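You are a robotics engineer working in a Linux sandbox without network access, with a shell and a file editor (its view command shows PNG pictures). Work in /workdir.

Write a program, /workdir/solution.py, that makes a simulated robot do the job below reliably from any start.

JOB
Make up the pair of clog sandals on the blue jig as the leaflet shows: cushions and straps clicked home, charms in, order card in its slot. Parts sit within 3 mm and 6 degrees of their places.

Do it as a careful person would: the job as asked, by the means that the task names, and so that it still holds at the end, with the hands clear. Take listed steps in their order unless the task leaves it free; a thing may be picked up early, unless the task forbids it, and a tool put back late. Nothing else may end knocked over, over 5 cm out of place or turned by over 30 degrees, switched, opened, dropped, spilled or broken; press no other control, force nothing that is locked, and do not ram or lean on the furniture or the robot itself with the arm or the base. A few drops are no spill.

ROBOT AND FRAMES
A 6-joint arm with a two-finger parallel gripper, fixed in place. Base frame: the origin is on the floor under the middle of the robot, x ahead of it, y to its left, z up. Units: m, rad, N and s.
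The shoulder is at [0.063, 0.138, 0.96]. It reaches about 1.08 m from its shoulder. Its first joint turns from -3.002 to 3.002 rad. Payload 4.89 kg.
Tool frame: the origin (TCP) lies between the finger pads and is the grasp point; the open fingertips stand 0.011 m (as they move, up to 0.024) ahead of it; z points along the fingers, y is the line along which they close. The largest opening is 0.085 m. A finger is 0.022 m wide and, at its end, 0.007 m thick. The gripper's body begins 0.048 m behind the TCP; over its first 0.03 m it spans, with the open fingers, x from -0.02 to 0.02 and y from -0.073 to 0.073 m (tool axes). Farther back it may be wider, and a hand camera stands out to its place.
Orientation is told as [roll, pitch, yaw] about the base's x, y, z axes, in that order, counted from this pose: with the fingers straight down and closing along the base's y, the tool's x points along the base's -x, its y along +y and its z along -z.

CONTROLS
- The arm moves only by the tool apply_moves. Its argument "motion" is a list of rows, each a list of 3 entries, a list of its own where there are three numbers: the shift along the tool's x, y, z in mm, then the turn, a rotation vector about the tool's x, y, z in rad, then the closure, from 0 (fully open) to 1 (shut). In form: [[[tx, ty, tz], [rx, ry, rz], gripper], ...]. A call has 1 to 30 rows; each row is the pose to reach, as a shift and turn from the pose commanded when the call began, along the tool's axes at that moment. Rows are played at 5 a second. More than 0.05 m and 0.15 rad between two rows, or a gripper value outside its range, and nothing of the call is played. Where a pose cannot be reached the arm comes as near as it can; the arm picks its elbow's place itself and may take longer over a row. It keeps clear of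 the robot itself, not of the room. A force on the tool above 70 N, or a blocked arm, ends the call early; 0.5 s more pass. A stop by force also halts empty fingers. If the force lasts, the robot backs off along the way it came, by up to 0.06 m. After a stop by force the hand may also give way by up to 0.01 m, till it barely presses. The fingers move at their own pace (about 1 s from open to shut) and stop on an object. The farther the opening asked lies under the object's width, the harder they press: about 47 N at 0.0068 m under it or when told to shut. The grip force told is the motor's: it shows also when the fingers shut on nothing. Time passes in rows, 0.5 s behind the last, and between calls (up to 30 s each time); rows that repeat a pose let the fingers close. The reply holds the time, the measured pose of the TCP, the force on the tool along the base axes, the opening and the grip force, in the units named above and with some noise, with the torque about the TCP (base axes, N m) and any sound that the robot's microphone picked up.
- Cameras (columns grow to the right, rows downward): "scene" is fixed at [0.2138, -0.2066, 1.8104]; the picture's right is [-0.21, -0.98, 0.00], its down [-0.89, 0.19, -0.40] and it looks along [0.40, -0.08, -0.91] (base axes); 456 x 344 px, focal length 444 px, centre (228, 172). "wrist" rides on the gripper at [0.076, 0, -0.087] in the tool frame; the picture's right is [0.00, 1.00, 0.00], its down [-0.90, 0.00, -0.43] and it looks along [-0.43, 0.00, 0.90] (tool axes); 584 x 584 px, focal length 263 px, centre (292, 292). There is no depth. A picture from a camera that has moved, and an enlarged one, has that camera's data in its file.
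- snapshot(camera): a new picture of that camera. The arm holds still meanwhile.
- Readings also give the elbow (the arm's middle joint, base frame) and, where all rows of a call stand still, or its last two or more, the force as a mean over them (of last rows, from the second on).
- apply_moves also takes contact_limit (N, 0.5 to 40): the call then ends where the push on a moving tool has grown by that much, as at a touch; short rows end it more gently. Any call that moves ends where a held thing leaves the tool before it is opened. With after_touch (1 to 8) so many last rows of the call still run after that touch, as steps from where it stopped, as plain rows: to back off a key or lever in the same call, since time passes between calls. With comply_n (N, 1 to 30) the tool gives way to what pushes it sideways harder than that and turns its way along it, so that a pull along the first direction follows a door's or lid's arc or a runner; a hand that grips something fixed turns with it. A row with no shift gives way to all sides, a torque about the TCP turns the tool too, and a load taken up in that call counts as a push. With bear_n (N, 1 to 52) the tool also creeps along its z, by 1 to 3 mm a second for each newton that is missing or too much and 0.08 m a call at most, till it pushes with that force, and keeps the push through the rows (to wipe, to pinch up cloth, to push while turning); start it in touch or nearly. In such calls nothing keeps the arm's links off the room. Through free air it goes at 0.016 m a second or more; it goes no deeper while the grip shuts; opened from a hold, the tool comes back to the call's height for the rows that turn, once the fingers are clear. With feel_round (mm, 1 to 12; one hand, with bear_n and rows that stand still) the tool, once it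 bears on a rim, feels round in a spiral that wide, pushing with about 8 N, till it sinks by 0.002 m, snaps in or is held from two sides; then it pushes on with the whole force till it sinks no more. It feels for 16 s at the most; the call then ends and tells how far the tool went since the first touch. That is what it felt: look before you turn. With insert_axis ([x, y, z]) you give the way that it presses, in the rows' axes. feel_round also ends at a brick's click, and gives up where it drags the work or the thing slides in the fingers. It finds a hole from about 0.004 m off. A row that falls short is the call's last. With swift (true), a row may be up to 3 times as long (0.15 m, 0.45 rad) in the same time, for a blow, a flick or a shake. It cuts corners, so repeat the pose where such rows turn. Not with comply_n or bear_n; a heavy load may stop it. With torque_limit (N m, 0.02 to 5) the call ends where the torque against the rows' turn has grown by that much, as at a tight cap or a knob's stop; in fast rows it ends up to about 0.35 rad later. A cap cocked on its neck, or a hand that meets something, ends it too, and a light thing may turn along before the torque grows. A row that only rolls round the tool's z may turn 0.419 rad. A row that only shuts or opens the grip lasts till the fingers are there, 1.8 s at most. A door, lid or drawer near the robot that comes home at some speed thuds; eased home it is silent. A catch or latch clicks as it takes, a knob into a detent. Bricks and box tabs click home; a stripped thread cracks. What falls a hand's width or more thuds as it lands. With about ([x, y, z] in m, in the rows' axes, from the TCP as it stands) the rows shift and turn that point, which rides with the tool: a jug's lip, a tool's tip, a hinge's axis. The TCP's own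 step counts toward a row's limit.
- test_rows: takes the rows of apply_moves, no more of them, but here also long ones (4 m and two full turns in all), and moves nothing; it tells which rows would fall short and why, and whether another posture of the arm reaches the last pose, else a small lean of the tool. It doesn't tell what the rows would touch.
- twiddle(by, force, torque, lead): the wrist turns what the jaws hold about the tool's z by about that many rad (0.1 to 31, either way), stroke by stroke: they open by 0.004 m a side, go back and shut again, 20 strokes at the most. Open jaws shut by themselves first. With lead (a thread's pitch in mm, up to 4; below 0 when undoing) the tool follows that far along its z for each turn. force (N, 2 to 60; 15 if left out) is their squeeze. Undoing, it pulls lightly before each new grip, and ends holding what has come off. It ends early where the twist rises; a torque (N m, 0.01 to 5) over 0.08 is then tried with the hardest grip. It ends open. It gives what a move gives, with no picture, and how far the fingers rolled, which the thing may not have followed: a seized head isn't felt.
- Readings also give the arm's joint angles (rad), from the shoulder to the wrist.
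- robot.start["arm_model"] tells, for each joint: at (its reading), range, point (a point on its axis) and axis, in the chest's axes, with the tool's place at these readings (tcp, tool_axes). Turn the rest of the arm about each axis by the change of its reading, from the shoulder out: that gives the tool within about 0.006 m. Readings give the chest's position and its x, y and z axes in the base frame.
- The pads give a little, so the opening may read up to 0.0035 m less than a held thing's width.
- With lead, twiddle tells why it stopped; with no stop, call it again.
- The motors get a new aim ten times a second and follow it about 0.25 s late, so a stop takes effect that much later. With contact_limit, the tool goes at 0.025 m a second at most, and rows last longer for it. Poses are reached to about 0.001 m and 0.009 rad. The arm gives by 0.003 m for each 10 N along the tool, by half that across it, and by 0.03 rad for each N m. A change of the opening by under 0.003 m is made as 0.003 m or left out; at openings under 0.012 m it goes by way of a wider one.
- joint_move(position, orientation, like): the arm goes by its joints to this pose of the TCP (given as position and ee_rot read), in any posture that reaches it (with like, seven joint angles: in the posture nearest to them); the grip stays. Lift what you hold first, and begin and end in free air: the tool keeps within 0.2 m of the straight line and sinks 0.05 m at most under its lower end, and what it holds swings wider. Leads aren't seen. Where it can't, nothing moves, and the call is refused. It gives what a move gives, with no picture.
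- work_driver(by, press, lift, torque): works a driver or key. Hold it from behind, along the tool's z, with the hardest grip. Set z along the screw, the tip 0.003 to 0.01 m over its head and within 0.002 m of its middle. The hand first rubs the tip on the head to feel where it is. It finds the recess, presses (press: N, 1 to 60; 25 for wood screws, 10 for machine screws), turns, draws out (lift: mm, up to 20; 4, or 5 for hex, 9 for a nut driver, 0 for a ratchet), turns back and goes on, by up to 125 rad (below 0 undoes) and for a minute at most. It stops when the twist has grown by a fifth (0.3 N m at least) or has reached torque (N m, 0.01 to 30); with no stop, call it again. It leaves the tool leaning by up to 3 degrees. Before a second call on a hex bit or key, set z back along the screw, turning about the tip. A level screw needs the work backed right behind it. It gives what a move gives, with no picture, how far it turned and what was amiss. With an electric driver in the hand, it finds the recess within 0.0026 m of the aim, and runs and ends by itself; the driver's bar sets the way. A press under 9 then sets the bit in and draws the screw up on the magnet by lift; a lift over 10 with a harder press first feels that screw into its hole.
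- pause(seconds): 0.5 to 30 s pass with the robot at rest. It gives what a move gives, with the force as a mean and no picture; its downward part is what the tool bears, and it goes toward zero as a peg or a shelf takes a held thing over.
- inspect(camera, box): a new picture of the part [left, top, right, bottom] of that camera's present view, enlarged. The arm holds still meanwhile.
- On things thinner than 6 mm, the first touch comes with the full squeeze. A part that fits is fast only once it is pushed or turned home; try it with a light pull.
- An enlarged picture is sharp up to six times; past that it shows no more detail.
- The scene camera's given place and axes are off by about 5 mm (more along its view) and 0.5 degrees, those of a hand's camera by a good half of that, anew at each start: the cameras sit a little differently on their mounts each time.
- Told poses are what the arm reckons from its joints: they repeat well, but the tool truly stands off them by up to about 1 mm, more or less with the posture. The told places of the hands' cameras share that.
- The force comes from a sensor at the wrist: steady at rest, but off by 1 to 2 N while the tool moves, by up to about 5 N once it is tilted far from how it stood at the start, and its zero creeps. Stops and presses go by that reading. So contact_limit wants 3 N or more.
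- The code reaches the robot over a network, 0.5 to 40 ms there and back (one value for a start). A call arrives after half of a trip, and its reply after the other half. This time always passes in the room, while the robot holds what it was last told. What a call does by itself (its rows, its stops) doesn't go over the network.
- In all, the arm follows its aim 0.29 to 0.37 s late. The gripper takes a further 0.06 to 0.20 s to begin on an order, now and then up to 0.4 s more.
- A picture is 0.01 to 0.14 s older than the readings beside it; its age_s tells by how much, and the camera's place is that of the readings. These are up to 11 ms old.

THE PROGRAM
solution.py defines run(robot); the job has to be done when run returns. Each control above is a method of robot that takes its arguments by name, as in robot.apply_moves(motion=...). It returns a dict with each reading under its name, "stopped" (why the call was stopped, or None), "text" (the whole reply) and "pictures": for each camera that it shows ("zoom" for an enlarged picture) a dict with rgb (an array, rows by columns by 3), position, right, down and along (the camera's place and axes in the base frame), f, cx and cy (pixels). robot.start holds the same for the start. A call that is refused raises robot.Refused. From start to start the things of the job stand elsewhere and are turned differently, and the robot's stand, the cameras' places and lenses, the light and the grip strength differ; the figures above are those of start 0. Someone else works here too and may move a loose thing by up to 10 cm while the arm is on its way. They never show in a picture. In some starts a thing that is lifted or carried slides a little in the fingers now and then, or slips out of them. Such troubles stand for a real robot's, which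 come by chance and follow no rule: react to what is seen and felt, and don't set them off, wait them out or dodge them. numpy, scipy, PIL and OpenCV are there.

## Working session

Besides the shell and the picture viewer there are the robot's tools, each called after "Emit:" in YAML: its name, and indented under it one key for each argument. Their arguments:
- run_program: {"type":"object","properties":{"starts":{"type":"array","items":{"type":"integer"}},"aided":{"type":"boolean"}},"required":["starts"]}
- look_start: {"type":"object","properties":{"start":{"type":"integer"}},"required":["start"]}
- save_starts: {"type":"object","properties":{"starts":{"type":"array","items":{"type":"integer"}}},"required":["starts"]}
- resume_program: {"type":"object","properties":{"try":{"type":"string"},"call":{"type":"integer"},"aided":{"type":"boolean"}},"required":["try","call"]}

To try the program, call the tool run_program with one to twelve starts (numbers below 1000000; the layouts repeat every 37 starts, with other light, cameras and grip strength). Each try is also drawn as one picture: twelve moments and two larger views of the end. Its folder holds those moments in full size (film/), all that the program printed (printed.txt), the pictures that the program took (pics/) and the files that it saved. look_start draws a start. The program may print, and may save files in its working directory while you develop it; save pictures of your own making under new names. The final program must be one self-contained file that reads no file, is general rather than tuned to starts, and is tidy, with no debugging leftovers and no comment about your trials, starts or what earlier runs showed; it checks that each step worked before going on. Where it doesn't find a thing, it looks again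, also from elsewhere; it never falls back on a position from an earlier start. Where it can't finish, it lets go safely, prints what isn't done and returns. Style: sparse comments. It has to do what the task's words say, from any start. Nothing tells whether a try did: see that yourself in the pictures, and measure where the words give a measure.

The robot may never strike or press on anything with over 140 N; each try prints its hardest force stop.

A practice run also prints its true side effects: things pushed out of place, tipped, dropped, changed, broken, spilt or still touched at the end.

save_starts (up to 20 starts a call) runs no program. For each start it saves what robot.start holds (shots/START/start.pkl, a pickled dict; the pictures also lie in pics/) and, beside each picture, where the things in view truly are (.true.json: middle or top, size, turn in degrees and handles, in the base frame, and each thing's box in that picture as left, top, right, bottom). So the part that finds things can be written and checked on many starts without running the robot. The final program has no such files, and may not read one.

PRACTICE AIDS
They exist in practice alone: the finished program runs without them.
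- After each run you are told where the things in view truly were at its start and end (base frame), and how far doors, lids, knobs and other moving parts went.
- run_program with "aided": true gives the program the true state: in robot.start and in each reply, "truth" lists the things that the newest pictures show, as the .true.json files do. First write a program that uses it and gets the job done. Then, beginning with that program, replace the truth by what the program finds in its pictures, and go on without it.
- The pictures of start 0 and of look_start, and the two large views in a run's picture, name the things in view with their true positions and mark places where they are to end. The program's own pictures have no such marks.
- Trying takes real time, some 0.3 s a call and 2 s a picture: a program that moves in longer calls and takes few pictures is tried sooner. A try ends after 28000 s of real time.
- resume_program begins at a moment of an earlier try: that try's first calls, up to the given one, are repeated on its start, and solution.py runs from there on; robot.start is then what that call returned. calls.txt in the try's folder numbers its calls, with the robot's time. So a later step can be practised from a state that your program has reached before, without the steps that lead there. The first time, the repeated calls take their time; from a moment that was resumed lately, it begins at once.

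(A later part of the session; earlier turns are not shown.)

Emit:
run_program:
  starts: [2,13]
  aided: true

```text
start 2: the program crashed; ended at 55 s after 24 calls; force stops 0; side effects: none; picture: runs/009_start2/film.png
truly, at the start (base frame, m): pinned heel tip middle [0.893, 0.005, 0.771], turned -132.0 degrees; clog heel middle [0.921, -0.154, 0.757], turned -146.0 degrees; left clog sole middle [0.757, -0.127, 0.769], turned -45.0 degrees; daisy charm middle [0.849, 0.079, 0.759], turned -53.0 degrees; pinned heel tip middle [0.357, -0.436, 0.771], turned 124.0 degrees; clog heel middle [0.389, -0.53, 0.757], turned -42.0 degrees; right clog sole middle [0.473, -0.41, 0.769], turned -45.0 degrees; daisy charm middle [0.373, -0.639, 0.757], turned -43.0 degrees; daisy charm middle [0.31, -0.518, 0.759], turned 103.0 degrees; stud charm middle [0.233, -0.523, 0.75], turned -156.0 degrees; order card middle [0.598, -0.534, 0.774], turned -135.0 degrees; heel cushion middle [0.832, 0.049, 0.753], turned 149.0 degrees; heel cushion middle [0.251, -0.445, 0.753], turned 84.0 degrees; toe strap middle [0.753, 0.026, 0.764], turned 56.0 degrees; toe strap middle [0.469, -0.693, 0.764], turned -44.0 degrees; instep strap middle [1.056, -0.121, 0.757], turned 13.0 degrees
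truly, at the end (base frame, m): pinned heel tip middle [0.893, 0.005, 0.771], turned -132.0 degrees; clog heel middle [0.921, -0.154, 0.757], turned -146.0 degrees; left clog sole middle [0.757, -0.127, 0.769], turned -45.0 degrees; daisy charm middle [0.849, 0.079, 0.759], turned -53.0 degrees; pinned heel tip middle [0.357, -0.436, 0.771], turned 124.0 degrees; clog heel middle [0.389, -0.53, 0.757], turned -42.0 degrees; right clog sole middle [0.473, -0.41, 0.769], turned -45.0 degrees; daisy charm middle [0.373, -0.639, 0.757], turned -43.0 degrees; daisy charm middle [0.31, -0.518, 0.759], turned 103.0 degrees; stud charm middle [0.233, -0.523, 0.75], turned -156.0 degrees; order card middle [0.598, -0.534, 0.774], turned -135.0 degrees; heel cushion middle [0.832, 0.049, 0.753], turned 149.0 degrees; heel cushion middle [0.251, -0.445, 0.753], turned 84.0 degrees; toe strap middle [0.753, 0.026, 0.764], turned 56.0 degrees; toe strap middle [0.469, -0.693, 0.764], turned -44.0 degrees; instep strap middle [1.056, -0.121, 0.757], turned 13.0 degrees
Traceback (most recent call last):
  File "solution.py", line 682, in run
    T=find_jig(hand); hand.set_frame(T)
                      ~~~~~~~~~~~~~~^^^
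  File "solution.py", line 489, in set_frame
    self.base, self.T, self.aim = (inv(T) @ A for A in (self.base, self.T, self.aim))
    ^^^^^^^^^^^^^^^^^^^^^^^^^^^
  File "solution.py", line 489, in <genexpr>
    self.base, self.T, self.aim = (inv(T) @ A for A in (self.base, self.T, self.aim))
                                   ~~~^^^
  File "solution.py", line 34, in inv
    return pose(-T[:3, :3].T @ T[:3, 3], T[:3, :3].T)
                 ~^^^^^^^^
TypeError: 'NoneType' object is not subscriptable

start 13: the program ran to its end; ended at 50 s after 40 calls; force stops 0; side effects: none; picture: runs/009_start13/film.png
truly, at the start (base frame, m): pinned heel tip middle [0.54, 0.032, 0.771], turned 162.0 degrees; clog heel middle [0.68, -0.24, 0.757], turned -64.0 degrees; left clog sole middle [0.545, -0.127, 0.769], turned -45.0 degrees; daisy charm middle [0.861, -0.125, 0.75], turned 153.0 degrees; daisy charm middle [0.75, -0.159, 0.759], turned 130.0 degrees; stud charm middle [0.8, -0.185, 0.75], turned -31.0 degrees; pinned heel tip middle [0.128, -0.408, 0.771], turned 51.0 degrees; clog heel middle [0.106, -0.567, 0.757], turned 28.0 degrees; right clog sole middle [0.261, -0.41, 0.769], turned -45.0 degrees; daisy charm middle [0.389, -0.574, 0.759], turned 25.0 degrees; daisy charm middle [0.314, -0.587, 0.759], turned -11.0 degrees; stud charm middle [0.05, -0.486, 0.759], turned 92.0 degrees; order card middle [0.386, -0.534, 0.774], turned -135.0 degrees; heel cushion middle [0.613, 0.142, 0.753], turned -131.0 degrees; heel cushion middle [0.157, -0.485, 0.753], turned -65.0 degrees; toe strap middle [0.687, 0.031, 0.764], turned 2.0 degrees
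truly, at the end (base frame, m): pinned heel tip middle [0.54, 0.032, 0.771], turned 162.0 degrees; clog heel middle [0.68, -0.24, 0.757], turned -64.0 degrees; left clog sole middle [0.545, -0.127, 0.769], turned -45.0 degrees; daisy charm middle [0.861, -0.125, 0.75], turned 153.0 degrees; daisy charm middle [0.75, -0.159, 0.759], turned 130.0 degrees; pinned heel tip middle [0.128, -0.408, 0.771], turned 51.0 degrees; clog heel middle [0.106, -0.567, 0.757], turned 28.0 degrees; right clog sole middle [0.261, -0.41, 0.769], turned -45.0 degrees; daisy charm middle [0.389, -0.574, 0.759], turned 25.0 degrees; daisy charm middle [0.314, -0.587, 0.759], turned -11.0 degrees; stud charm middle [0.05, -0.486, 0.759], turned 92.0 degrees; order card middle [0.386, -0.534, 0.774], turned -135.0 degrees; heel cushion middle [0.613, 0.142, 0.753], turned -131.0 degrees; heel cushion middle [0.157, -0.485, 0.753], turned -65.0 degrees; toe strap middle [0.687, 0.031, 0.764], turned 2.0 degrees; toe strap middle [0.236, -0.535, 0.764], turned -18.0 degrees
jig [ 423.9 -290.5  748.5] [ -0.     0.   -44.92] first off [-0.5  3.5  4.5] res 0.18 mount [ 1.47  0.26 -2.85] [ 2.1  1.6 -0.3] told [-0.8 -0.8 -1.1 -1.   0.8 -2.1]
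```

```bash
cd /workdir; ls -la . dev runs; wc -l dev/*.py
```

```text
.:
total 68
drwxr-xr-x  8 agent agent  4096 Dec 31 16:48 .
drwxr-xr-x 22 root  root   4096 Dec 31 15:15 ..
drwxr-xr-x  2 agent agent  4096 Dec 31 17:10 dev
drwxr-xr-x  2 agent agent  4096 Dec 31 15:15 pics
drwxr-xr-x 11 agent agent  4096 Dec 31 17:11 runs
drwxr-xr-x 22 agent agent  4096 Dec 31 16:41 shots
-rw-r--r--  1 agent agent 32195 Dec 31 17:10 solution.py
drwxr-xr-x  3 agent agent  4096 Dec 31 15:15 start0
drwxr-xr-x  2 agent agent  4096 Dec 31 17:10 tmp

dev:
total 72
drwxr-xr-x 2 agent agent 4096 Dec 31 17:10 .
drwxr-xr-x 8 agent agent 4096 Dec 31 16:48 ..
-rw-r--r-- 1 agent agent 8098 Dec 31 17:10 arm.py
-rw-r--r-- 1 agent agent 1722 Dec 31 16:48 base.py
-rw-r--r-- 1 agent agent  601 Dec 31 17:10 build.py
-rw-r--r-- 1 agent agent 1096 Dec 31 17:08 ex1.py
-rw-r--r-- 1 agent agent 1675 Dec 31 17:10 ex2.py
-rw-r--r-- 1 agent agent 9002 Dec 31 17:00 geom.py
-rw-r--r-- 1 agent agent 3793 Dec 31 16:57 mfit.py
-rw-r--r-- 1 agent agent 4941 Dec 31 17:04 models.py
-rw-r--r-- 1 agent agent   18 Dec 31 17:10 plan.py
-rw-r--r-- 1 agent agent 4905 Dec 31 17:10 survey.py
-rw-r--r-- 1 agent agent 3645 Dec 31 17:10 vision.py

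runs:
total 44
drwxr-xr-x 11 agent agent 4096 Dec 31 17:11 .
drwxr-xr-x  8 agent agent 4096 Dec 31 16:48 ..
drwxr-xr-x  3 agent agent 4096 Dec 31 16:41 002_start1
drwxr-xr-x  4 agent agent 4096 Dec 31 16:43 003_start0
drwxr-xr-x  4 agent agent 4096 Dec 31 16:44 004_start0
drwxr-xr-x  4 agent agent 4096 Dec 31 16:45 005_start0
drwxr-xr-x  4 agent agent 4096 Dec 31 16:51 006_start0
drwxr-xr-x  4 agent agent 4096 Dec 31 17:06 007_start0
drwxr-xr-x  4 agent agent 4096 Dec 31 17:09 008_start0
drwxr-xr-x  4 agent agent 4096 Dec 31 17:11 009_start13
drwxr-xr-x  4 agent agent 4096 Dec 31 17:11 009_start2
  167 dev/arm.py
   35 dev/base.py
   12 dev/build.py
   23 dev/ex1.py
   30 dev/ex2.py
  222 dev/geom.py
   61 dev/mfit.py
  102 dev/models.py
    1 dev/plan.py
  100 dev/survey.py
   74 dev/vision.py
  827 total
```

```bash
cd /workdir/dev; cat geom.py models.py
```

```text
import numpy as np
import cv2
from scipy.spatial.transform import Rotation

EX, EY, EZ = np.eye(3)


def unit(v):
    v = np.asarray(v, float)
    return v / np.maximum(np.linalg.norm(v, axis=-1, keepdims=True), 1e-12)


def turn(vector):
    return cv2.Rodrigues(np.asarray(vector, float))[0]


def rotvec(R):
    return Rotation.from_matrix(R[:3, :3]).as_rotvec()


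def pose(p=(0, 0, 0), R=None):
    T = np.eye(4)
    T[:3, 3] = p
    if R is not None:
        T[:3, :3] = R
    return T


def spin(axis, degrees):
    return pose(R=turn(unit(axis) * np.radians(degrees)))


def inv(T):
    return pose(-T[:3, :3].T @ T[:3, 3], T[:3, :3].T)


def apply(T, points):
    return np.asarray(points, float) @ T[:3, :3].T + T[:3, 3]


def nudge(T, step):
    """Shift T by step[:3] and turn it about its own origin by step[3:], in the outer axes."""
    return pose(T[:3, 3] + step[:3], turn(step[3:]) @ T[:3, :3])


def offset(A, B):
    """The nudge that takes A to B."""
    return np.r_[B[:3, 3] - A[:3, 3], rotvec(B[:3, :3] @ A[:3, :3].T)]


def angle(a, b):
    return np.degrees(np.arccos(np.clip(np.dot(unit(a), unit(b)), -1, 1)))


def level(outline, z):
    outline = np.asarray(outline, float)
    return np.c_[outline, np.full(len(outline), float(z))]


def circle(r, x=0.0, y=0.0, n=20):
    a = np.arange(n) * 2 * np.pi / n
    return np.c_[x + r * np.cos(a), y + r * np.sin(a)]


def rectangle(x0, x1, y0, y1):
    return np.array([[x0, y0], [x1, y0], [x1, y1], [x0, y1]], float)


class Shape:
    """A triangle mesh with its edges and the outlines of marks and holes on it."""

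    def __init__(self):
        self.triangles, self.paints, self.lines = [], [], []

    def loft(self, rings, paint=0):
        rings = np.array(rings, float)
        m, n = rings.shape[:2]
        V = rings.reshape(-1, 3)
        faces = [[i * n + j, i * n + (j + 1) % n, (i + 1) * n + (j + 1) % n, (i + 1) * n + j]
                 for i in range(m - 1) for j in range(n)]
        faces += [list(range(n))[::-1], list(range((m - 1) * n, m * n))]
        areas = [np.cross(V[f], np.roll(V[f], -1, 0)).sum(0) for f in faces]
        sign = np.sign(sum(a @ V[f[0]] for a, f in zip(areas, faces)))
        sides = {}
        for f, area in zip(faces, areas):
            f = f if sign > 0 else f[::-1]
            if len(f) == 4:
                self.triangles += [V[f[:3]], V[[f[0], f[2], f[3]]]]
            else:
                self.triangles += [np.array([V[f].mean(0), V[a], V[b]]) for a, b in zip(f, f[1:] + f[:1])]
            for a, b in zip(f, f[1:] + f[:1]):
                sides.setdefault((min(a, b), max(a, b)), []).append(unit(area * sign))
        self.paints += [paint] * (len(self.triangles) - len(self.paints))
        for (a, b), (n1, n2) in sides.items():
            self.lines.append(np.r_[V[a], V[b], n1, n2, n1 @ n2 < 0.6, paint])
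        return self

    def box(self, x0, x1, y0, y1, z0, z1, paint=0):
        return self.loft([level(rectangle(x0, x1, y0, y1), z) for z in (z0, z1)], paint)

    def lathe(self, profile, x=0.0, y=0.0, n=20, paint=0):
        return self.loft([level(circle(r, x, y, n), z) for r, z in profile], paint)

    def mark(self, ring, normal=EZ, closed=True):
        for a, b in list(zip(ring, np.roll(ring, -1, 0)))[:None if closed else -1]:
            self.lines.append(np.r_[a, b, normal, normal, 2, -1])
        return self

    def done(self):
        self.triangles, self.paints = np.array(self.triangles), np.array(self.paints)
        lines = np.array(self.lines)
        self.a, self.b, self.n1, self.n2 = (lines[:, i:i + 3] for i in (0, 3, 6, 9))
        self.crease, self.paint = lines[:, 12].astype(int), lines[:, 13].astype(int)
        t = self.triangles
        self.normals = np.cross(t[:, 1] - t[:, 0], t[:, 2] - t[:, 0])
        self.vertices = np.unique(t.reshape(-1, 3).round(3), axis=0)
        self.radius = np.linalg.norm(self.vertices, axis=1).max()
        return self

    def hides(self, eye, points, slack=0.4):
        """Which points this shape hides from the eye, all in the shape's frame."""
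        front = np.einsum('ij,ij->i', self.normals, eye - self.triangles[:, 0]) > 0
        t, normals = self.triangles[front] - eye, self.normals[front]
        rays = points - eye
        inside = np.ones((len(points), len(t)), bool)
        for i in range(3):
            inside &= rays @ np.cross(t[:, i], t[:, (i + 1) % 3]).T < 0
        i, j = np.nonzero(inside)
        part = np.einsum('ij,ij->i', normals[j], t[j, 0]) / np.einsum('ij,ij->i', normals[j], rays[i])
        hidden = np.zeros(len(points), bool)
        hidden[i[(part > 0) & ((1 - part) * np.linalg.norm(rays[i], axis=1) > slack)]] = True
        return hidden


class View:
    """A picture with its camera: T takes camera axes (right, down, along) to the outer frame."""

    def __init__(self, picture, T):
        self.T, self.rgb = T, np.asarray(picture['rgb'])
        self.f, self.centre = picture['f'], np.array([picture['cx'], picture['cy']]) - 0.5
        self.tone = cv2.GaussianBlur((self.rgb.astype(np.float32) / 255) ** 2, (0, 0), 0.9)
        self.blockers = []

    def project(self, points):
        q = (np.asarray(points, float) - self.T[:3, 3]) @ self.T[:3, :3]
        return q[..., :2] / np.maximum(q[..., 2:], 1e-3) * self.f + self.centre

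    def rays(self, pixels):
        q = (np.asarray(pixels, float) - self.centre) / self.f
        return unit(np.concatenate([q, np.ones_like(q[..., :1])], -1) @ self.T[:3, :3].T)

    def on_plane(self, pixels, z):
        rays = self.rays(pixels)
        return self.T[:3, 3] + rays * ((z - self.T[2, 3]) / np.minimum(rays[..., 2:], -1e-3))

    def contains(self, pixels, border=2):
        size = np.array(self.rgb.shape[1::-1])
        return ((pixels > border) & (pixels < size - 1 - border)).all(-1)

    def scale(self, point):
        """Pixels for each millimetre at that point."""
        return self.f / max((point - self.T[:3, 3]) @ self.T[:3, 2], 1.0)


def sample(image, pixels):
    pixels = pixels.astype(np.float32)
    return cv2.remap(image, pixels[..., 0], pixels[..., 1], cv2.INTER_LINEAR, borderMode=cv2.BORDER_REPLICATE)


def edge_points(shape, T, view, count=260, creases=True):
    """Visible points on the shape's edges: edge numbers, places along them, and kinds (0 outline, 1 crease, 2 mark)."""
    eye = apply(inv(T), view.T[:3, 3])
    sight = unit(eye - shape.a)
    f1, f2 = (np.einsum('ij,ij->i', n, sight) for n in (shape.n1, shape.n2))
    kind = np.where((f1 > 0) != (f2 > 0), 0, -1)
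    kind[(shape.crease == 1) & (f1 > 0.1) & (f2 > 0.1) & creases] = 1
    kind[(shape.crease == 2) & (f1 > 0.25)] = 2
    k = np.nonzero(kind >= 0)[0]
    length = np.linalg.norm(view.project(apply(T, shape.a[k])) - view.project(apply(T, shape.b[k])), axis=1)
    length = np.minimum(length, 1500) * np.array([1, 0.6, 1.5])[kind[k]]
    ends = np.cumsum(length)
    at = (np.arange(count) + 0.5) / count * ends[-1]
    i = np.searchsorted(ends, at)
    part = 1 - (ends[i] - at) / length[i]
    k = k[i]
    points = shape.a[k] + part[:, None] * (shape.b[k] - shape.a[k])
    outer = apply(T, points)
    keep = view.contains(view.project(outer)) & ~shape.hides(eye, points)
    for other, To in view.blockers:
        keep &= ~other.hides(apply(inv(To), view.T[:3, 3]), apply(inv(To), outer))
    return k[keep], part[keep], kind[k[keep]]


def edge_frame(shape, T, view, k, part):
    """Places, pixels and outward picture normals of edge points."""
    along = shape.b[k] - shape.a[k]
    points = apply(T, shape.a[k] + part[:, None] * along)
    pixels = view.project(points)
    tangent = unit(view.project(points + 0.1 * unit(along) @ T[:3, :3].T) - pixels)
    normal = np.c_[-tangent[:, 1], tangent[:, 0]]
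    out = view.project(points + 0.1 * (shape.n1[k] + shape.n2[k]) @ T[:3, :3].T) - pixels
    return points, pixels, normal * np.where((normal * out).sum(1) < 0, -1, 1)[:, None]


def find_edges(view, pixels, normal, reach):
    """For each point, how far along its normal the likeliest edge lies, and its contrast."""
    n = int(np.ceil(reach)) + 2
    steps = np.arange(-n, n + 1.0)
    line = pixels[:, None] + steps[:, None] * normal[:, None]
    side = np.c_[-normal[:, 1], normal[:, 0]][:, None] * 1.5
    tone = sum(sample(view.tone, line + s * side) for s in (-1, 0, 1)) / 3
    change = tone[:, 2:] - tone[:, :-2]
    grey = change.mean(2, keepdims=True)
    slope = np.sqrt(grey[..., 0] ** 2 + 2 * ((change - grey) ** 2).sum(2))
    light = (tone[:, 4:] + tone[:, :-4]).mean(2) + 0.03
    left, mid, right = slope[:, :-2], slope[:, 1:-1], slope[:, 2:]
    steps = steps[2:-2]
    contrast = np.where((mid >= left) & (mid > right), mid / light, 0)
    score = contrast / (contrast + 0.15) * np.exp(-0.7 * (steps / reach) ** 2)
    i, j = np.arange(len(pixels)), score.argmax(1)
    bend = np.minimum(left[i, j] - 2 * mid[i, j] + right[i, j], -1e-9)
    return steps[j] + np.clip(0.5 * (left[i, j] - right[i, j]) / bend, -0.5, 0.5), contrast[i, j]
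from geom import *

BLACK, BROWN, TAN, CREAM, RED, WHITE, GOLD, BLUE, WOOD, GREY, STEEL = range(11)

HEEL_SIDE = np.array([(-29.2, 7.2), (-27.3, 11.6), (-24.2, 15.7), (-20.2, 19.1), (-15.1, 22.1), (-9.1, 24.8),
                      (-2, 26.4), (4, 27.0), (29.3, 27.7)])
CUSHION_SIDE = np.array([(25.2, 3.5), (24.2, 8.8), (22.2, 13.3), (19.2, 16.8), (14.2, 19.6), (7, 20.9)])
# Along the right sole: x, the two sides' y, top and bottom.
SOLE_SECTIONS = np.array([
    (-30.3, -2.3, 2.3, 40, 24), (-28, -10.4, 10.4, 40, 24), (-24, -15.6, 15.6, 40, 24), (-18, -20, 20, 40, 24),
    (-10, -23.8, 23.8, 40, 24), (0, -26, 26, 40, 24), (15, -27.3, 27, 40, 24), (30, -29.1, 27.3, 39.6, 24),
    (45, -30.3, 25.9, 38.1, 23), (60, -31.7, 23.6, 33.1, 17.2), (75, -33.4, 23.4, 26.8, 9.4),
    (90, -35.2, 26.3, 22.4, 3.2), (105, -36.3, 30.6, 22, 0), (120, -37.5, 36.2, 22, 0), (135, -37.9, 39.8, 22, 0),
    (150, -36.3, 40, 22, 0), (165, -32.7, 39.2, 22, 0), (178, -27.2, 36.8, 22, 0), (189, -20.3, 33.1, 22, 0),
    (197, -13, 27.8, 22, 1), (203, -4.3, 22.8, 22, 2), (206.6, 3.6, 15.6, 22, 2)])
TOE_SLOTS, INSTEP_SLOTS = (160.8, 3.5, 10.5), (112.7, -3.3, 8.5)
TOE_ARCH = [(22, 39.4), (28.8, 39.1), (35.4, 36.9), (39.7, 32.3), (41, 26.7), (40.2, 21.4), (37.7, 16.6),
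            (34.2, 12.2), (29.2, 8.8)]
INSTEP_ARCH = [(22, 49.4), (28.6, 49.1), (35.1, 46.5), (39.6, 40.7), (41, 33.5), (40.3, 26.6), (38.3, 20.3),
               (35.1, 14.6), (29.8, 9.4)]
JIG_TOP, POCKET_X, POCKET_Y, CARD_X = 15.0, -98.6, 56.5, 135.0


def mirrored(side):
    return np.r_[side * [1, -1], side[::-1]]


def tip_shape():
    shape = Shape().loft([level(mirrored(HEEL_SIDE), z) for z in (0, 8)], BLACK)
    for x in (-12, 12):
        shape.lathe([(3, 8), (3, 43.3), (1.8, 45)], x, n=14, paint=STEEL)
    return shape.done()


def heel_shape():
    shape = Shape().loft([level(mirrored(HEEL_SIDE), z) for z in (0, 16)], BROWN)
    for x in (-12, 12):
        shape.mark(level(circle(3.52, x), 16)).mark(level(circle(3.52, x), 0), -EZ)
    return shape.done()


def sole_shape(side):
    shape = Shape().loft([[(x, -side * a, low), (x, -side * b, low), (x, -side * b, top), (x, -side * a, top)]
                          for x, a, b, top, low in SOLE_SECTIONS], TAN)
    for x in (-12, 12):
        shape.mark(level(circle(3.4, x), 40))
    for x, y, half in (TOE_SLOTS, INSTEP_SLOTS):
        for y in (-side * y - 28, -side * y + 28):
            shape.mark(level(rectangle(x - half, x + half, y - 2.2, y + 2.2), 22))
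    return shape.done()


def cushion_shape():
    outline = mirrored(np.r_[CUSHION_SIDE, CUSHION_SIDE[::-1] * [-1, 1]])
    return Shape().loft([level(outline * k, z) for k, z in ((1, 0), (1, 6.5), (0.97, 8.2), (0.9, 9))], CREAM).done()


def strap_shape(arch, half, tab, holes, paint):
    arch = np.array(arch)
    path = np.r_[arch[::-1] * [-1, 1], arch]
    steps = unit(np.diff(path, axis=0))
    inward = unit(np.r_[steps[:1], steps] + np.r_[steps, steps[-1:]])[:, ::-1] * [1, -1]
    shape = Shape().loft([[(-half, *o), (half, *o), (half, *i), (-half, *i)]
                          for o, i in zip(path, path + 3.05 * inward)], paint)
    for y in (-28, 28):
        shape.box(-tab, tab, y - 1.6, y + 1.6, 0, 10.6, BLACK)
    for y in holes:
        shape.mark(level(circle(2.97, 0, y), arch[0, 1])).mark(level(circle(2.97, 0, y), arch[0, 1] - 3), -EZ)
    return shape.done()


def stem(shape):
    return shape.lathe([(1.6, 0), (2.6, 1.5), (2.6, 8)], n=14, paint=GOLD).done()


def daisy_shape():
    petals = circle(1, n=48) * np.tile([11.02, 10.86, 10.28, 9.52, 10.28, 10.86], 8)[:, None]
    shape = Shape().loft([level(petals * k, z) for k, z in ((1, 8.1), (1, 15.05), (0.82, 17.1))], WHITE)
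    return stem(shape.lathe([(4.15, 17.1), (4.05, 18.55), (1.5, 19.55)], n=16, paint=GOLD))


def stud_shape():
    return stem(Shape().lathe([(9.02, 8), (9.02, 16.1), (6.97, 19.55), (3, 21.1)], n=28, paint=GOLD))


def card_shape():
    return Shape().box(-0.8, 0.8, -25, 25, 0, 45, CREAM).done()


def jig_shape(pockets):
    shape = Shape().loft([level(rectangle(i - 149.7, 149.7 - i, i - 119.7, 119.7 - i), z)
                          for i, z in ((0.4, 0), (0, 0.4), (0, 14.3), (0.4, 14.7))], BLUE)
    shape.box(CARD_X - 10.8, CARD_X + 10.8, -31.9, 31.9, 14.7, 28.7, BLUE)
    shape.mark(level(rectangle(CARD_X - 1.4, CARD_X + 1.4, -25.7, 25.7), 28.7))
    shape.mark(level([(25.5, 66.4), (54.7, 66.4), (54.7, 59.9), (30.6, 59.9), (30.6, 44.2), (25.5, 44.2)], 14.7))
    shape.mark(level([(36, -50.3), (25.5, -50.3), (25.5, -44), (54.7, -44), (54.7, -58)], 14.7), closed=False)
    x0, x1 = POCKET_X - 30.1, POCKET_X + 30.1
    for y in (-POCKET_Y, POCKET_Y) if pockets else ():
        for bar in ((x0 - 3.8, x1 + 3.8, y - 32.8, y - 29), (x0 - 3.8, x1 + 3.8, y + 29, y + 32.8),
                    (x0 - 3.8, x0, y - 29, y + 29), (x1, x1 + 3.8, y - 29, y + 29)):
            shape.box(*bar, 14.7, 18.8, BLUE)
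    return shape.done()
```

```bash
cd /workdir/dev; cat vision.py arm.py survey.py ex2.py build.py
```

```text
from models import *


def slide(shape, T, view, reach):
    """The picture shift, up to reach pixels, that lays the shape's edges best on the picture's."""
    k, part, _ = edge_points(shape, T, view, 200, creases=False)
    if len(k) < 10:
        return np.zeros(2)
    _, pixels, normal = edge_frame(shape, T, view, k, part)
    pitch = max(1.0, reach / 16)
    tone = cv2.GaussianBlur(np.sqrt(view.tone), (0, 0), pitch * 0.7)
    grid = np.arange(-reach, reach + 0.1, pitch)
    shifts = np.stack(np.meshgrid(grid, grid), -1).reshape(-1, 1, 2)
    a, b = (sample(tone, pixels + shifts + s * pitch * normal) for s in (-1, 1))
    contrast = np.linalg.norm(a - b, axis=2) / ((a + b).mean(2) + 0.1)
    return shifts[(contrast / (contrast + 0.15)).mean(1).argmax(), 0]


def match_edges(shape, T, view, reach, shift=0.0, count=260):
    """Points on the shape's edges with the picture edges found for them: points, targets, normals, weights."""
    k, part, kind = edge_points(shape, T, view, count)
    if len(k) == 0:
        return np.zeros((0, 3)), np.zeros((0, 2)), np.zeros((0, 2)), np.zeros(0)
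    points, pixels, normal = edge_frame(shape, T, view, k, part)
    along, contrast = find_edges(view, pixels + shift, normal, reach)
    weight = contrast ** 2 / (contrast ** 2 + 0.06 ** 2) * np.array([1, 0.4, 1])[kind]
    return points, pixels + shift + along[:, None] * normal, normal, weight


FREE = np.array([30, 30, 30, 1, 1, 1.0])
FLAT = np.array([30, 30, 30, 1e-4, 1e-4, 1.0])


class Fit:
    def __init__(self, T, score, seen):
        self.T, self.score, self.seen = T, score, seen


def refine(shape, T, views, reaches, spread=FREE, count=260):
    """Fit the shape's pose to the pictures. Reaches are in millimetres; spread is the doubt about the given pose."""
    first = T
    for reach in reaches:
        matches = []
        for view in views:
            scale = view.scale(T[:3, 3])
            points, *rest = match_edges(shape, T, view, max(2.0, reach * scale), count=count)
            matches.append((view, scale, apply(inv(T), points), *rest))
        for _ in range(3):
            H, g = np.diag(1 / spread ** 2), offset(T, first) / spread ** 2
            for view, scale, points, targets, normal, weight in matches:
                points = apply(T, points)
                q = apply(inv(view.T), points)
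                slope = np.c_[normal, -(normal * q[:, :2]).sum(1) / q[:, 2]] * (view.f / q[:, 2:]) @ view.T[:3, :3].T
                J = np.c_[slope, np.cross(points - T[:3, 3], slope)] / scale
                error = ((targets - view.project(points)) * normal).sum(1) / scale
                width = max(reach / 2.5, 0.8 / scale)
                w = weight / (1 + (error / width) ** 2) ** 1.5 / (8 * width ** 2)
                H, g = H + J.T @ (J * w[:, None]), g + J.T @ (w * error)
            T = nudge(T, np.linalg.solve(H, g))
    return Fit(T, *agreement(shape, T, views, count))


def agreement(shape, T, views, count=260):
    """The share of the shape's visible outline that lies on an edge of the pictures, and how much of it shows."""
    hits = []
    for view in views:
        k, part, _ = edge_points(shape, T, view, count, creases=False)
        if len(k):
            _, pixels, normal = edge_frame(shape, T, view, k, part)
            near = max(1.2, 0.4 * view.scale(T[:3, 3]))
            along, contrast = find_edges(view, pixels, normal, 2 * near)
            hits.append(contrast ** 2 / (contrast ** 2 + 0.05 ** 2) / (1 + (along / near) ** 4))
    hits = np.concatenate(hits + [np.zeros(0)])
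    return (hits.mean() if len(hits) > 15 else 0.0), len(hits) / (count * len(views))
from vision import *

DOWNWARD = np.diag([-1.0, 1.0, -1.0])
MOUNT = pose([76.32, 0, -86.75], np.array([[0, 1, 0], [-0.90259, 0, -0.43051], [-0.43051, 0, 0.90259]]).T)
FULL_OPEN = 85.2
ROLL_LIMIT = 2.98


def finger_reach(width):
    """How far the fingertips stand ahead of the TCP at that opening."""
    return np.interp(width, [0, 10, 21, 32, 42, 53, 64, 75, 85.2], [24, 24.3, 24.1, 23.6, 22.6, 20.8, 18.2, 15, 11.2])


def pads_shape(width):
    bend = np.radians(np.linspace(0, 90, 5))
    corner = np.c_[6.3 + 4.7 * np.cos(bend), 4.7 * np.sin(bend) - 4.7]
    x, z = np.r_[[(11, -37.4)], corner, corner[::-1] * [-1, 1], [(-11, -37.4)]].T
    shape = Shape()
    for side in (-1, 1):
        shape.loft([np.c_[x, np.full(len(x), side * (width / 2 + t)), z + finger_reach(width)] for t in (0, 6.55)], BLACK)
    return shape.done()


def linkage_shape(width):
    """The rest of the gripper, roughly, as far as it can hide things from the wrist camera."""
    shape, h, tip = Shape(), width / 2, finger_reach(width)
    for s in (-1, 1):
        shape.box(-8.5, 8.5, s * (h + 6.7), s * (h + 15), tip - 45, tip - 9)
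        shape.box(-14, 14, s * (h + 1.5), s * (h + 34), tip - 75, tip - 37.6)
        shape.loft([level(rectangle(-20.5, 20.5, s * y - 8.5, s * y + 8.5), z) for y, z in ((13, -80), (h + 8, tip - 38))])
    return shape.box(-32, 32, -40, 40, -84, -64).done()


def picture_pose(picture):
    axes = np.array([picture['right'], picture['down'], picture['along']], float).T
    return pose(np.array(picture['position']) * 1000, Rotation.from_matrix(axes).as_matrix())


class Kinematics:
    """The arm in its elbow-up posture. All functions take poses in the work frame, one or many."""

    UPPER, FORE, SIDE, WRIST, HAND = 425.0, 392.0, 134.0, 100.0, 242.0

    def __init__(self, start):
        self.shoulder = (np.array(start['chest position']) + start['arm_model']['point'][0]) * 1000

    def frame(self, tcp, z):
        centre = tcp - self.HAND * z
        d = centre - self.shoulder
        span = np.maximum(np.hypot(d[..., 0], d[..., 1]), self.SIDE + 1)
        swing = np.arctan2(d[..., 1], d[..., 0]) - np.arcsin(self.SIDE / span)
        left = np.stack([-np.sin(swing), np.cos(swing), 0 * swing], -1)
        return centre, left, unit(np.cross(left, z))

    def roll(self, T):
        back = self.frame(T[..., :3, 3], T[..., :3, 2])[2]
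        return np.arctan2(-(back * T[..., :3, 1]).sum(-1), (back * T[..., :3, 0]).sum(-1))

    def with_roll(self, tcp, z, roll):
        z = unit(z)
        x = turn(z * roll) @ self.frame(tcp, z)[2]
        return pose(tcp, np.c_[x, np.cross(z, x), z])

    def links(self, T):
        """Whether the pose is in reach, and points along the wrist and forearm."""
        z = T[..., :3, 2]
        centre, left, back = self.frame(T[..., :3, 3], z)
        knuckle = centre + self.WRIST * back
        wrist = knuckle - self.SIDE * left
        span = np.linalg.norm(wrist - self.shoulder, axis=-1, keepdims=True)
        ahead = (wrist - self.shoulder) / span
        along = (span ** 2 + self.UPPER ** 2 - self.FORE ** 2) / (2 * span)
        elbow = self.shoulder + ahead * along + np.cross(ahead, left) * np.sqrt(np.maximum(self.UPPER ** 2 - along ** 2, 0))
        ok = (span[..., 0] < self.UPPER + self.FORE - 5) & (span[..., 0] > 250) & (np.abs(self.roll(T)) < ROLL_LIMIT)
        ok &= np.abs((left * z).sum(-1)) < 0.93
        points = [centre + 70 * z, centre, centre - 20 * back, knuckle, knuckle + 25 * back, wrist, wrist - 20 * left]
        return ok, np.stack(points + [wrist + k * (elbow - wrist) for k in (0.2, 0.4)], -2)


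class Hand:
    """Moves the tool and takes pictures. Poses are in millimetres, in the work frame."""

    def __init__(self, robot):
        self.robot, self.arm = robot, Kinematics(robot.start)
        self.base, self.mount, self.told_error = np.eye(4), MOUNT, np.zeros(6)
        self.asked = FULL_OPEN
        self.read(robot.start)
        self.aim = self.T

    def set_frame(self, T):
        """Make T, given in the present work frame, the new work frame."""
        self.base, self.T, self.aim = (inv(T) @ A for A in (self.base, self.T, self.aim))
        self.arm.shoulder = apply(inv(T), self.arm.shoulder)

    def read(self, reply):
        self.reply = reply
        R = Rotation.from_euler('xyz', reply['ee_rot']).as_matrix() @ DOWNWARD
        self.T = self.base @ pose(np.array(reply['position']) * 1000, R)
        self.force = self.base[:3, :3] @ reply.get('mean force', reply['ft_force'])
        self.width = reply['grip_width'] * 1000
        return reply

    def play(self, poses, width=None, **options):
        """Run through the poses. Returns why the robot stopped early, or None."""
        self.asked = self.asked if width is None else width
        closure = float(np.clip(1 - self.asked / FULL_OPEN, 0, 1))
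        for i in range(0, len(poses), 30):
            chunk, back = poses[i:i + 30], inv(self.aim)
            rows = [[(back @ T)[:3, 3].tolist(), rotvec(back @ T).tolist(), closure] for T in chunk]
            reply = self.read(self.robot.apply_moves(motion=rows, **options))
            astray = np.linalg.norm(self.T[:3, 3] - chunk[-1][:3, 3]) > 25
            if reply['stopped'] or astray or 'bear_n' in options:
                self.aim = self.T
                return reply['stopped'] or ('fell short' if astray else None)
            self.aim = chunk[-1]
        return None

    def line(self, T, step=35.0, start=None):
        start = self.aim if start is None else start
        change = offset(start, T)
        n = int(max(1, np.ceil(np.linalg.norm(change[:3]) / step), np.ceil(np.linalg.norm(change[3:]) / 0.12)))
        return [nudge(start, change * (i + 1) / n) for i in range(n)]

    def sweep(self, A, B, step=40.0):
        """Poses from A to B that keep the last joint within its range."""
        roll_a, roll_b = self.arm.roll(A), self.arm.roll(B)
        turned = abs(roll_b - roll_a) + np.radians(angle(A[:3, 2], B[:3, 2]))
        n = int(max(1, np.ceil(np.linalg.norm(B[:3, 3] - A[:3, 3]) / step), np.ceil(turned / 0.13)))
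        while True:
            path = [self.arm.with_roll(*(a + (b - a) * i / n for a, b in ((A[:3, 3], B[:3, 3]), (A[:3, 2], B[:3, 2]), (roll_a, roll_b))))
                    for i in range(n + 1)]
            if all(np.linalg.norm(offset(P, Q)[3:]) < 0.145 for P, Q in zip(path, path[1:])):
                return path[1:]
            n += 1 + n // 8

    def move(self, T, step=35.0, **options):
        return self.play(self.line(T, step), **options)

    def grip(self, width):
        return self.play([self.aim] * 2, width)

    def rest(self, seconds=0.5):
        return self.read(self.robot.pause(seconds=seconds))

    def camera(self):
        return self.T @ self.mount

    def look(self, points=None, margin=0.0):
        """A wrist picture, enlarged to the given points with that margin in millimetres."""
        if points is None:
            picture = self.robot.snapshot(camera='wrist')['pictures']['wrist']
        else:
            first = self.robot.start['pictures']['wrist']
            size = first['rgb'].shape[0]
            q = apply(inv(self.camera()), np.reshape(points, (-1, 3)))
            depth = np.maximum(q[:, 2:], 20)
            pixels, pad = q[:, :2] / depth * first['f'] + [first['cx'], first['cy']], margin * first['f'] / depth
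            low, high = np.clip((pixels - pad).min(0), 0, size), np.clip((pixels + pad).max(0), 0, size)
            side = int(np.clip((high - low).max(), size / 6 + 1, size))
            left, top = np.clip((low + high - side) / 2, 0, size - side).astype(int).tolist()
            picture = self.robot.inspect(camera='wrist', box=[left, top, left + side, top + side])['pictures']['zoom']
        told = self.base @ picture_pose(picture) @ inv(MOUNT)
        tool = nudge(told, -self.told_error)
        view = View(picture, tool @ self.mount)
        view.tool, view.told_error = tool, offset(self.T, told)
        view.blockers = [(pads_shape(self.width), tool), (linkage_shape(self.width), tool)]
        return view
from plan import *
from scipy.optimize import least_squares

JIG, JIG_WHOLE = jig_shape(False), jig_shape(True)


def blue_patches(view):
    rgb = cv2.GaussianBlur(view.rgb.astype(np.float32), (0, 0), 1.2) + 4
    cast = np.log(rgb[..., 2] / rgb[..., 0])
    mask = (cast > max(0.1, np.percentile(cast, 99) - 0.3)) & (rgb.mean(2) < 150) & (rgb.mean(2) > 30)
    mask = cv2.morphologyEx(mask.astype(np.uint8), cv2.MORPH_OPEN, np.ones((5, 5)))
    outlines = cv2.findContours(mask, cv2.RETR_EXTERNAL, cv2.CHAIN_APPROX_NONE)[0]
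    return [c[:, 0].astype(float) for c in sorted(outlines, key=cv2.contourArea, reverse=True)[:3] if len(c) > 60]


def jig_in(view):
    """The jig's pose if the whole of it shows in this picture; its height follows from its size."""
    for outline in blue_patches(view):
        eye = view.T[:3, 3]
        flat = view.on_plane(outline, eye[2] - 400)[:, :2].astype(np.float32)
        centre, size, turned = cv2.minAreaRect(flat)
        if not view.contains(outline).all() or abs(max(size) / min(size) - 1.25) > 0.08:
            continue
        if cv2.contourArea(cv2.convexHull(flat)) < 0.93 * size[0] * size[1]:
            continue
        top = eye + (np.r_[centre, eye[2] - 400] - eye) * np.sqrt(300 * 240 / (size[0] * size[1]))
        yaw = turned + (90 if size[1] > size[0] else 0)
        fits = [refine(JIG, pose(top - JIG_TOP * EZ) @ spin(EZ, yaw + flip), [view], (8, 5, 3, 2), FLAT)
                for flip in (0, 180)]
        best = max(fits, key=lambda fit: fit.score)
        if best.score > 0.6:
            return best.T
    return None


def find_jig(hand):
    shoulder, scene = hand.arm.shoulder, hand.robot.start['pictures']['scene']
    scene = View(scene, picture_pose(scene))
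    aims = [scene.on_plane(outline, shoulder[2] - 200).mean(0) for outline in blue_patches(scene)]
    aims = [aim for aim in aims if 300 < np.linalg.norm(aim - shoulder) < 1000]
    aims += [shoulder + turn(EZ * a) @ [600, 0, 0] for a in (-0.5, 0, -1, 0.5, -1.5, 1)]
    for aim in aims:
        for _ in range(2):
            above = hand.arm.with_roll(np.r_[aim[:2], shoulder[2] + 130], -EZ, 0.0)
            raised = pose(np.r_[hand.aim[:2, 3], above[2, 3]], hand.aim[:3, :3])
            hand.play(hand.line(raised) + hand.sweep(raised, above) + [above])
            view = hand.look()
            T = jig_in(view)
            if T is not None:
                return T
            patches = blue_patches(view)
            if not patches:
                break
            aim = view.on_plane(patches[0], shoulder[2] - 200).mean(0)
            if not 300 < np.linalg.norm(aim - shoulder) < 900:
                break
    return None


def calibrate(hand):
    """Find the camera's true mount from the fingertips and from several views of the jig, and the jig with it."""
    marks, views = np.array([[20, -75, 15], [20, 75, 15], [150, -75, 15], [150, 75, 15]]), []
    for x, y, z, yaw in ((20, 0, 150, 0), (60, 130, 130, 0), (60, -130, 130, 0), (170, 0, 190, 0),
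                         (60, 0, 130, 80), (60, 0, 130, -80)):
        T = pose([x, y, z], turn(EZ * np.radians(yaw)) @ DOWNWARD)
        hand.play(hand.sweep(hand.aim, T) + [T])
        views.append(hand.look(marks, 8))
        if len(views) == 1:
            pads = pads_shape(FULL_OPEN)
            fingers = hand.look(apply(hand.T, pads.vertices), 6)
            fingers.blockers = fingers.blockers[1:]
    hand.told_error = np.mean([view.told_error for view in views], 0)
    tools = [nudge(view.tool, -hand.told_error) for view in [fingers] + views]
    for view, tool in zip([fingers] + views, tools):
        view.blockers = [(shape, tool) for shape, _ in view.blockers]
    shapes = [pads] + [JIG] * len(views)

    def arrange(x):
        for view, tool in zip([fingers] + views, tools):
            view.T = tool @ MOUNT @ pose(x[:3], turn(x[3:6] / 100))
        return [tools[0]] + [pose(x[6:9], turn(EZ * x[9] / 100))] * len(views)

    def misfit(x):
        out = []
        for i, (view, T, (points, targets, normal, weight)) in enumerate(zip([fingers] + views, arrange(x), matches)):
            error = ((view.project(apply(T, points)) - targets) * normal).sum(1)
            out.append(error * np.sqrt(weight) * (1.0 if i == 0 else 0.5))
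        return np.concatenate(out + [x * 0.1])

    x = np.zeros(10)
    for reach in (None, 6, 4, 3, 3):
        matches = []
        for view, shape, T in zip([fingers] + views, shapes, arrange(x)):
            shift = slide(shape, T, view, 40) if reach is None else 0.0
            points, *rest = match_edges(shape, T, view, reach or 8, shift, 500)
            matches.append((apply(inv(T), points), *rest))
        x = least_squares(misfit, x, loss='soft_l1' if reach is None else 'cauchy', f_scale=0.5).x
    hand.mount = MOUNT @ pose(x[:3], turn(x[3:6] / 100))
    jig = arrange(x)[1]
    return jig, float(np.median(np.abs(misfit(x))))
import pickle
def dump(v): return dict(rgb=v.rgb,f=v.f,cx=v.centre[0]+.5,cy=v.centre[1]+.5,T=v.T,tool=v.tool)
def run(robot):
    hand=Hand(robot); out=[]
    last={}
    orig=robot.inspect
    class Rb:
        def __getattr__(s,n): return getattr(robot,n)
        def inspect(s,**k):
            o=robot.inspect(**k); last['t']=o.get('truth'); return o
    hand.robot=Rb()
    T=find_jig(hand); hand.set_frame(T)
    T2,r=calibrate(hand); 
    hand.told_error=np.r_[inv(T2)[:3,:3]@hand.told_error[:3],inv(T2)[:3,:3]@hand.told_error[3:]]
    hand.set_frame(T2)
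    print('jig',inv(hand.base)[:3,3].round(1),np.degrees(rotvec(inv(hand.base))).round(2),'first off',T2[:3,3].round(1),'res',round(r,2),'mount',(inv(MOUNT)@hand.mount)[:3,3].round(2),(rotvec(inv(MOUNT)@hand.mount)*1000).round(1),'told',(hand.told_error*[1,1,1,1e3,1e3,1e3]).round(1))
    def view_at(X,h,back,rad,name):
        X=np.array(X,float); out_=unit((X-hand.arm.shoulder)*[1,1,0])
        for b in np.arange(back,400,20):
            eye=X+h*EZ-b*out_; tilt=max(0,np.arctan2(b,h)-0.2)
            R=turn(EZ*np.arctan2(out_[1],out_[0]))@turn(-EY*tilt)@DOWNWARD
            T=pose(eye-R@MOUNT[:3,3],R)
            if hand.arm.links(T)[0]: break
        hand.play(hand.sweep(hand.aim,T)+[T])
        v=hand.look(X+level(circle(rad),0),5); hand.rest()
        out.append((name,dump(v),last['t'] or hand.reply.get('truth')))
    hand.move(nudge(hand.aim,np.r_[0,0,100,0,0,0]))
    for x,y in((-100,220),(-100,420),(130,420),(130,220),(130,-220),(130,-420),(-100,-420),(-100,-220)):
        view_at((x,y,0),320,0,165,'tile')
    pickle.dump((hand.base,hand.mount,hand.arm.shoulder,out),open('data.pkl','wb'))
import sys,re,os
os.chdir('/workdir/dev')
mods=[m for m in['geom','models','vision','arm','plan','survey','job'] if os.path.exists(m+'.py')]
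head=open('head.py').read() if os.path.exists('head.py') else ''
body=[]
for f in [m+'.py' for m in mods]+sys.argv[1:]:
    s=open(f).read()
    s=re.sub(r'^from (geom|models|vision|arm|plan|survey|job) import \*\n','',s,flags=re.M)
    body.append(s.strip('\n'))
open('/workdir/solution.py','w').write(head+'\n\n\n'.join(body)+'\n')
compile(open('/workdir/solution.py').read(),'solution.py','exec')
print(sum(1 for _ in open('/workdir/solution.py')),'lines')
```

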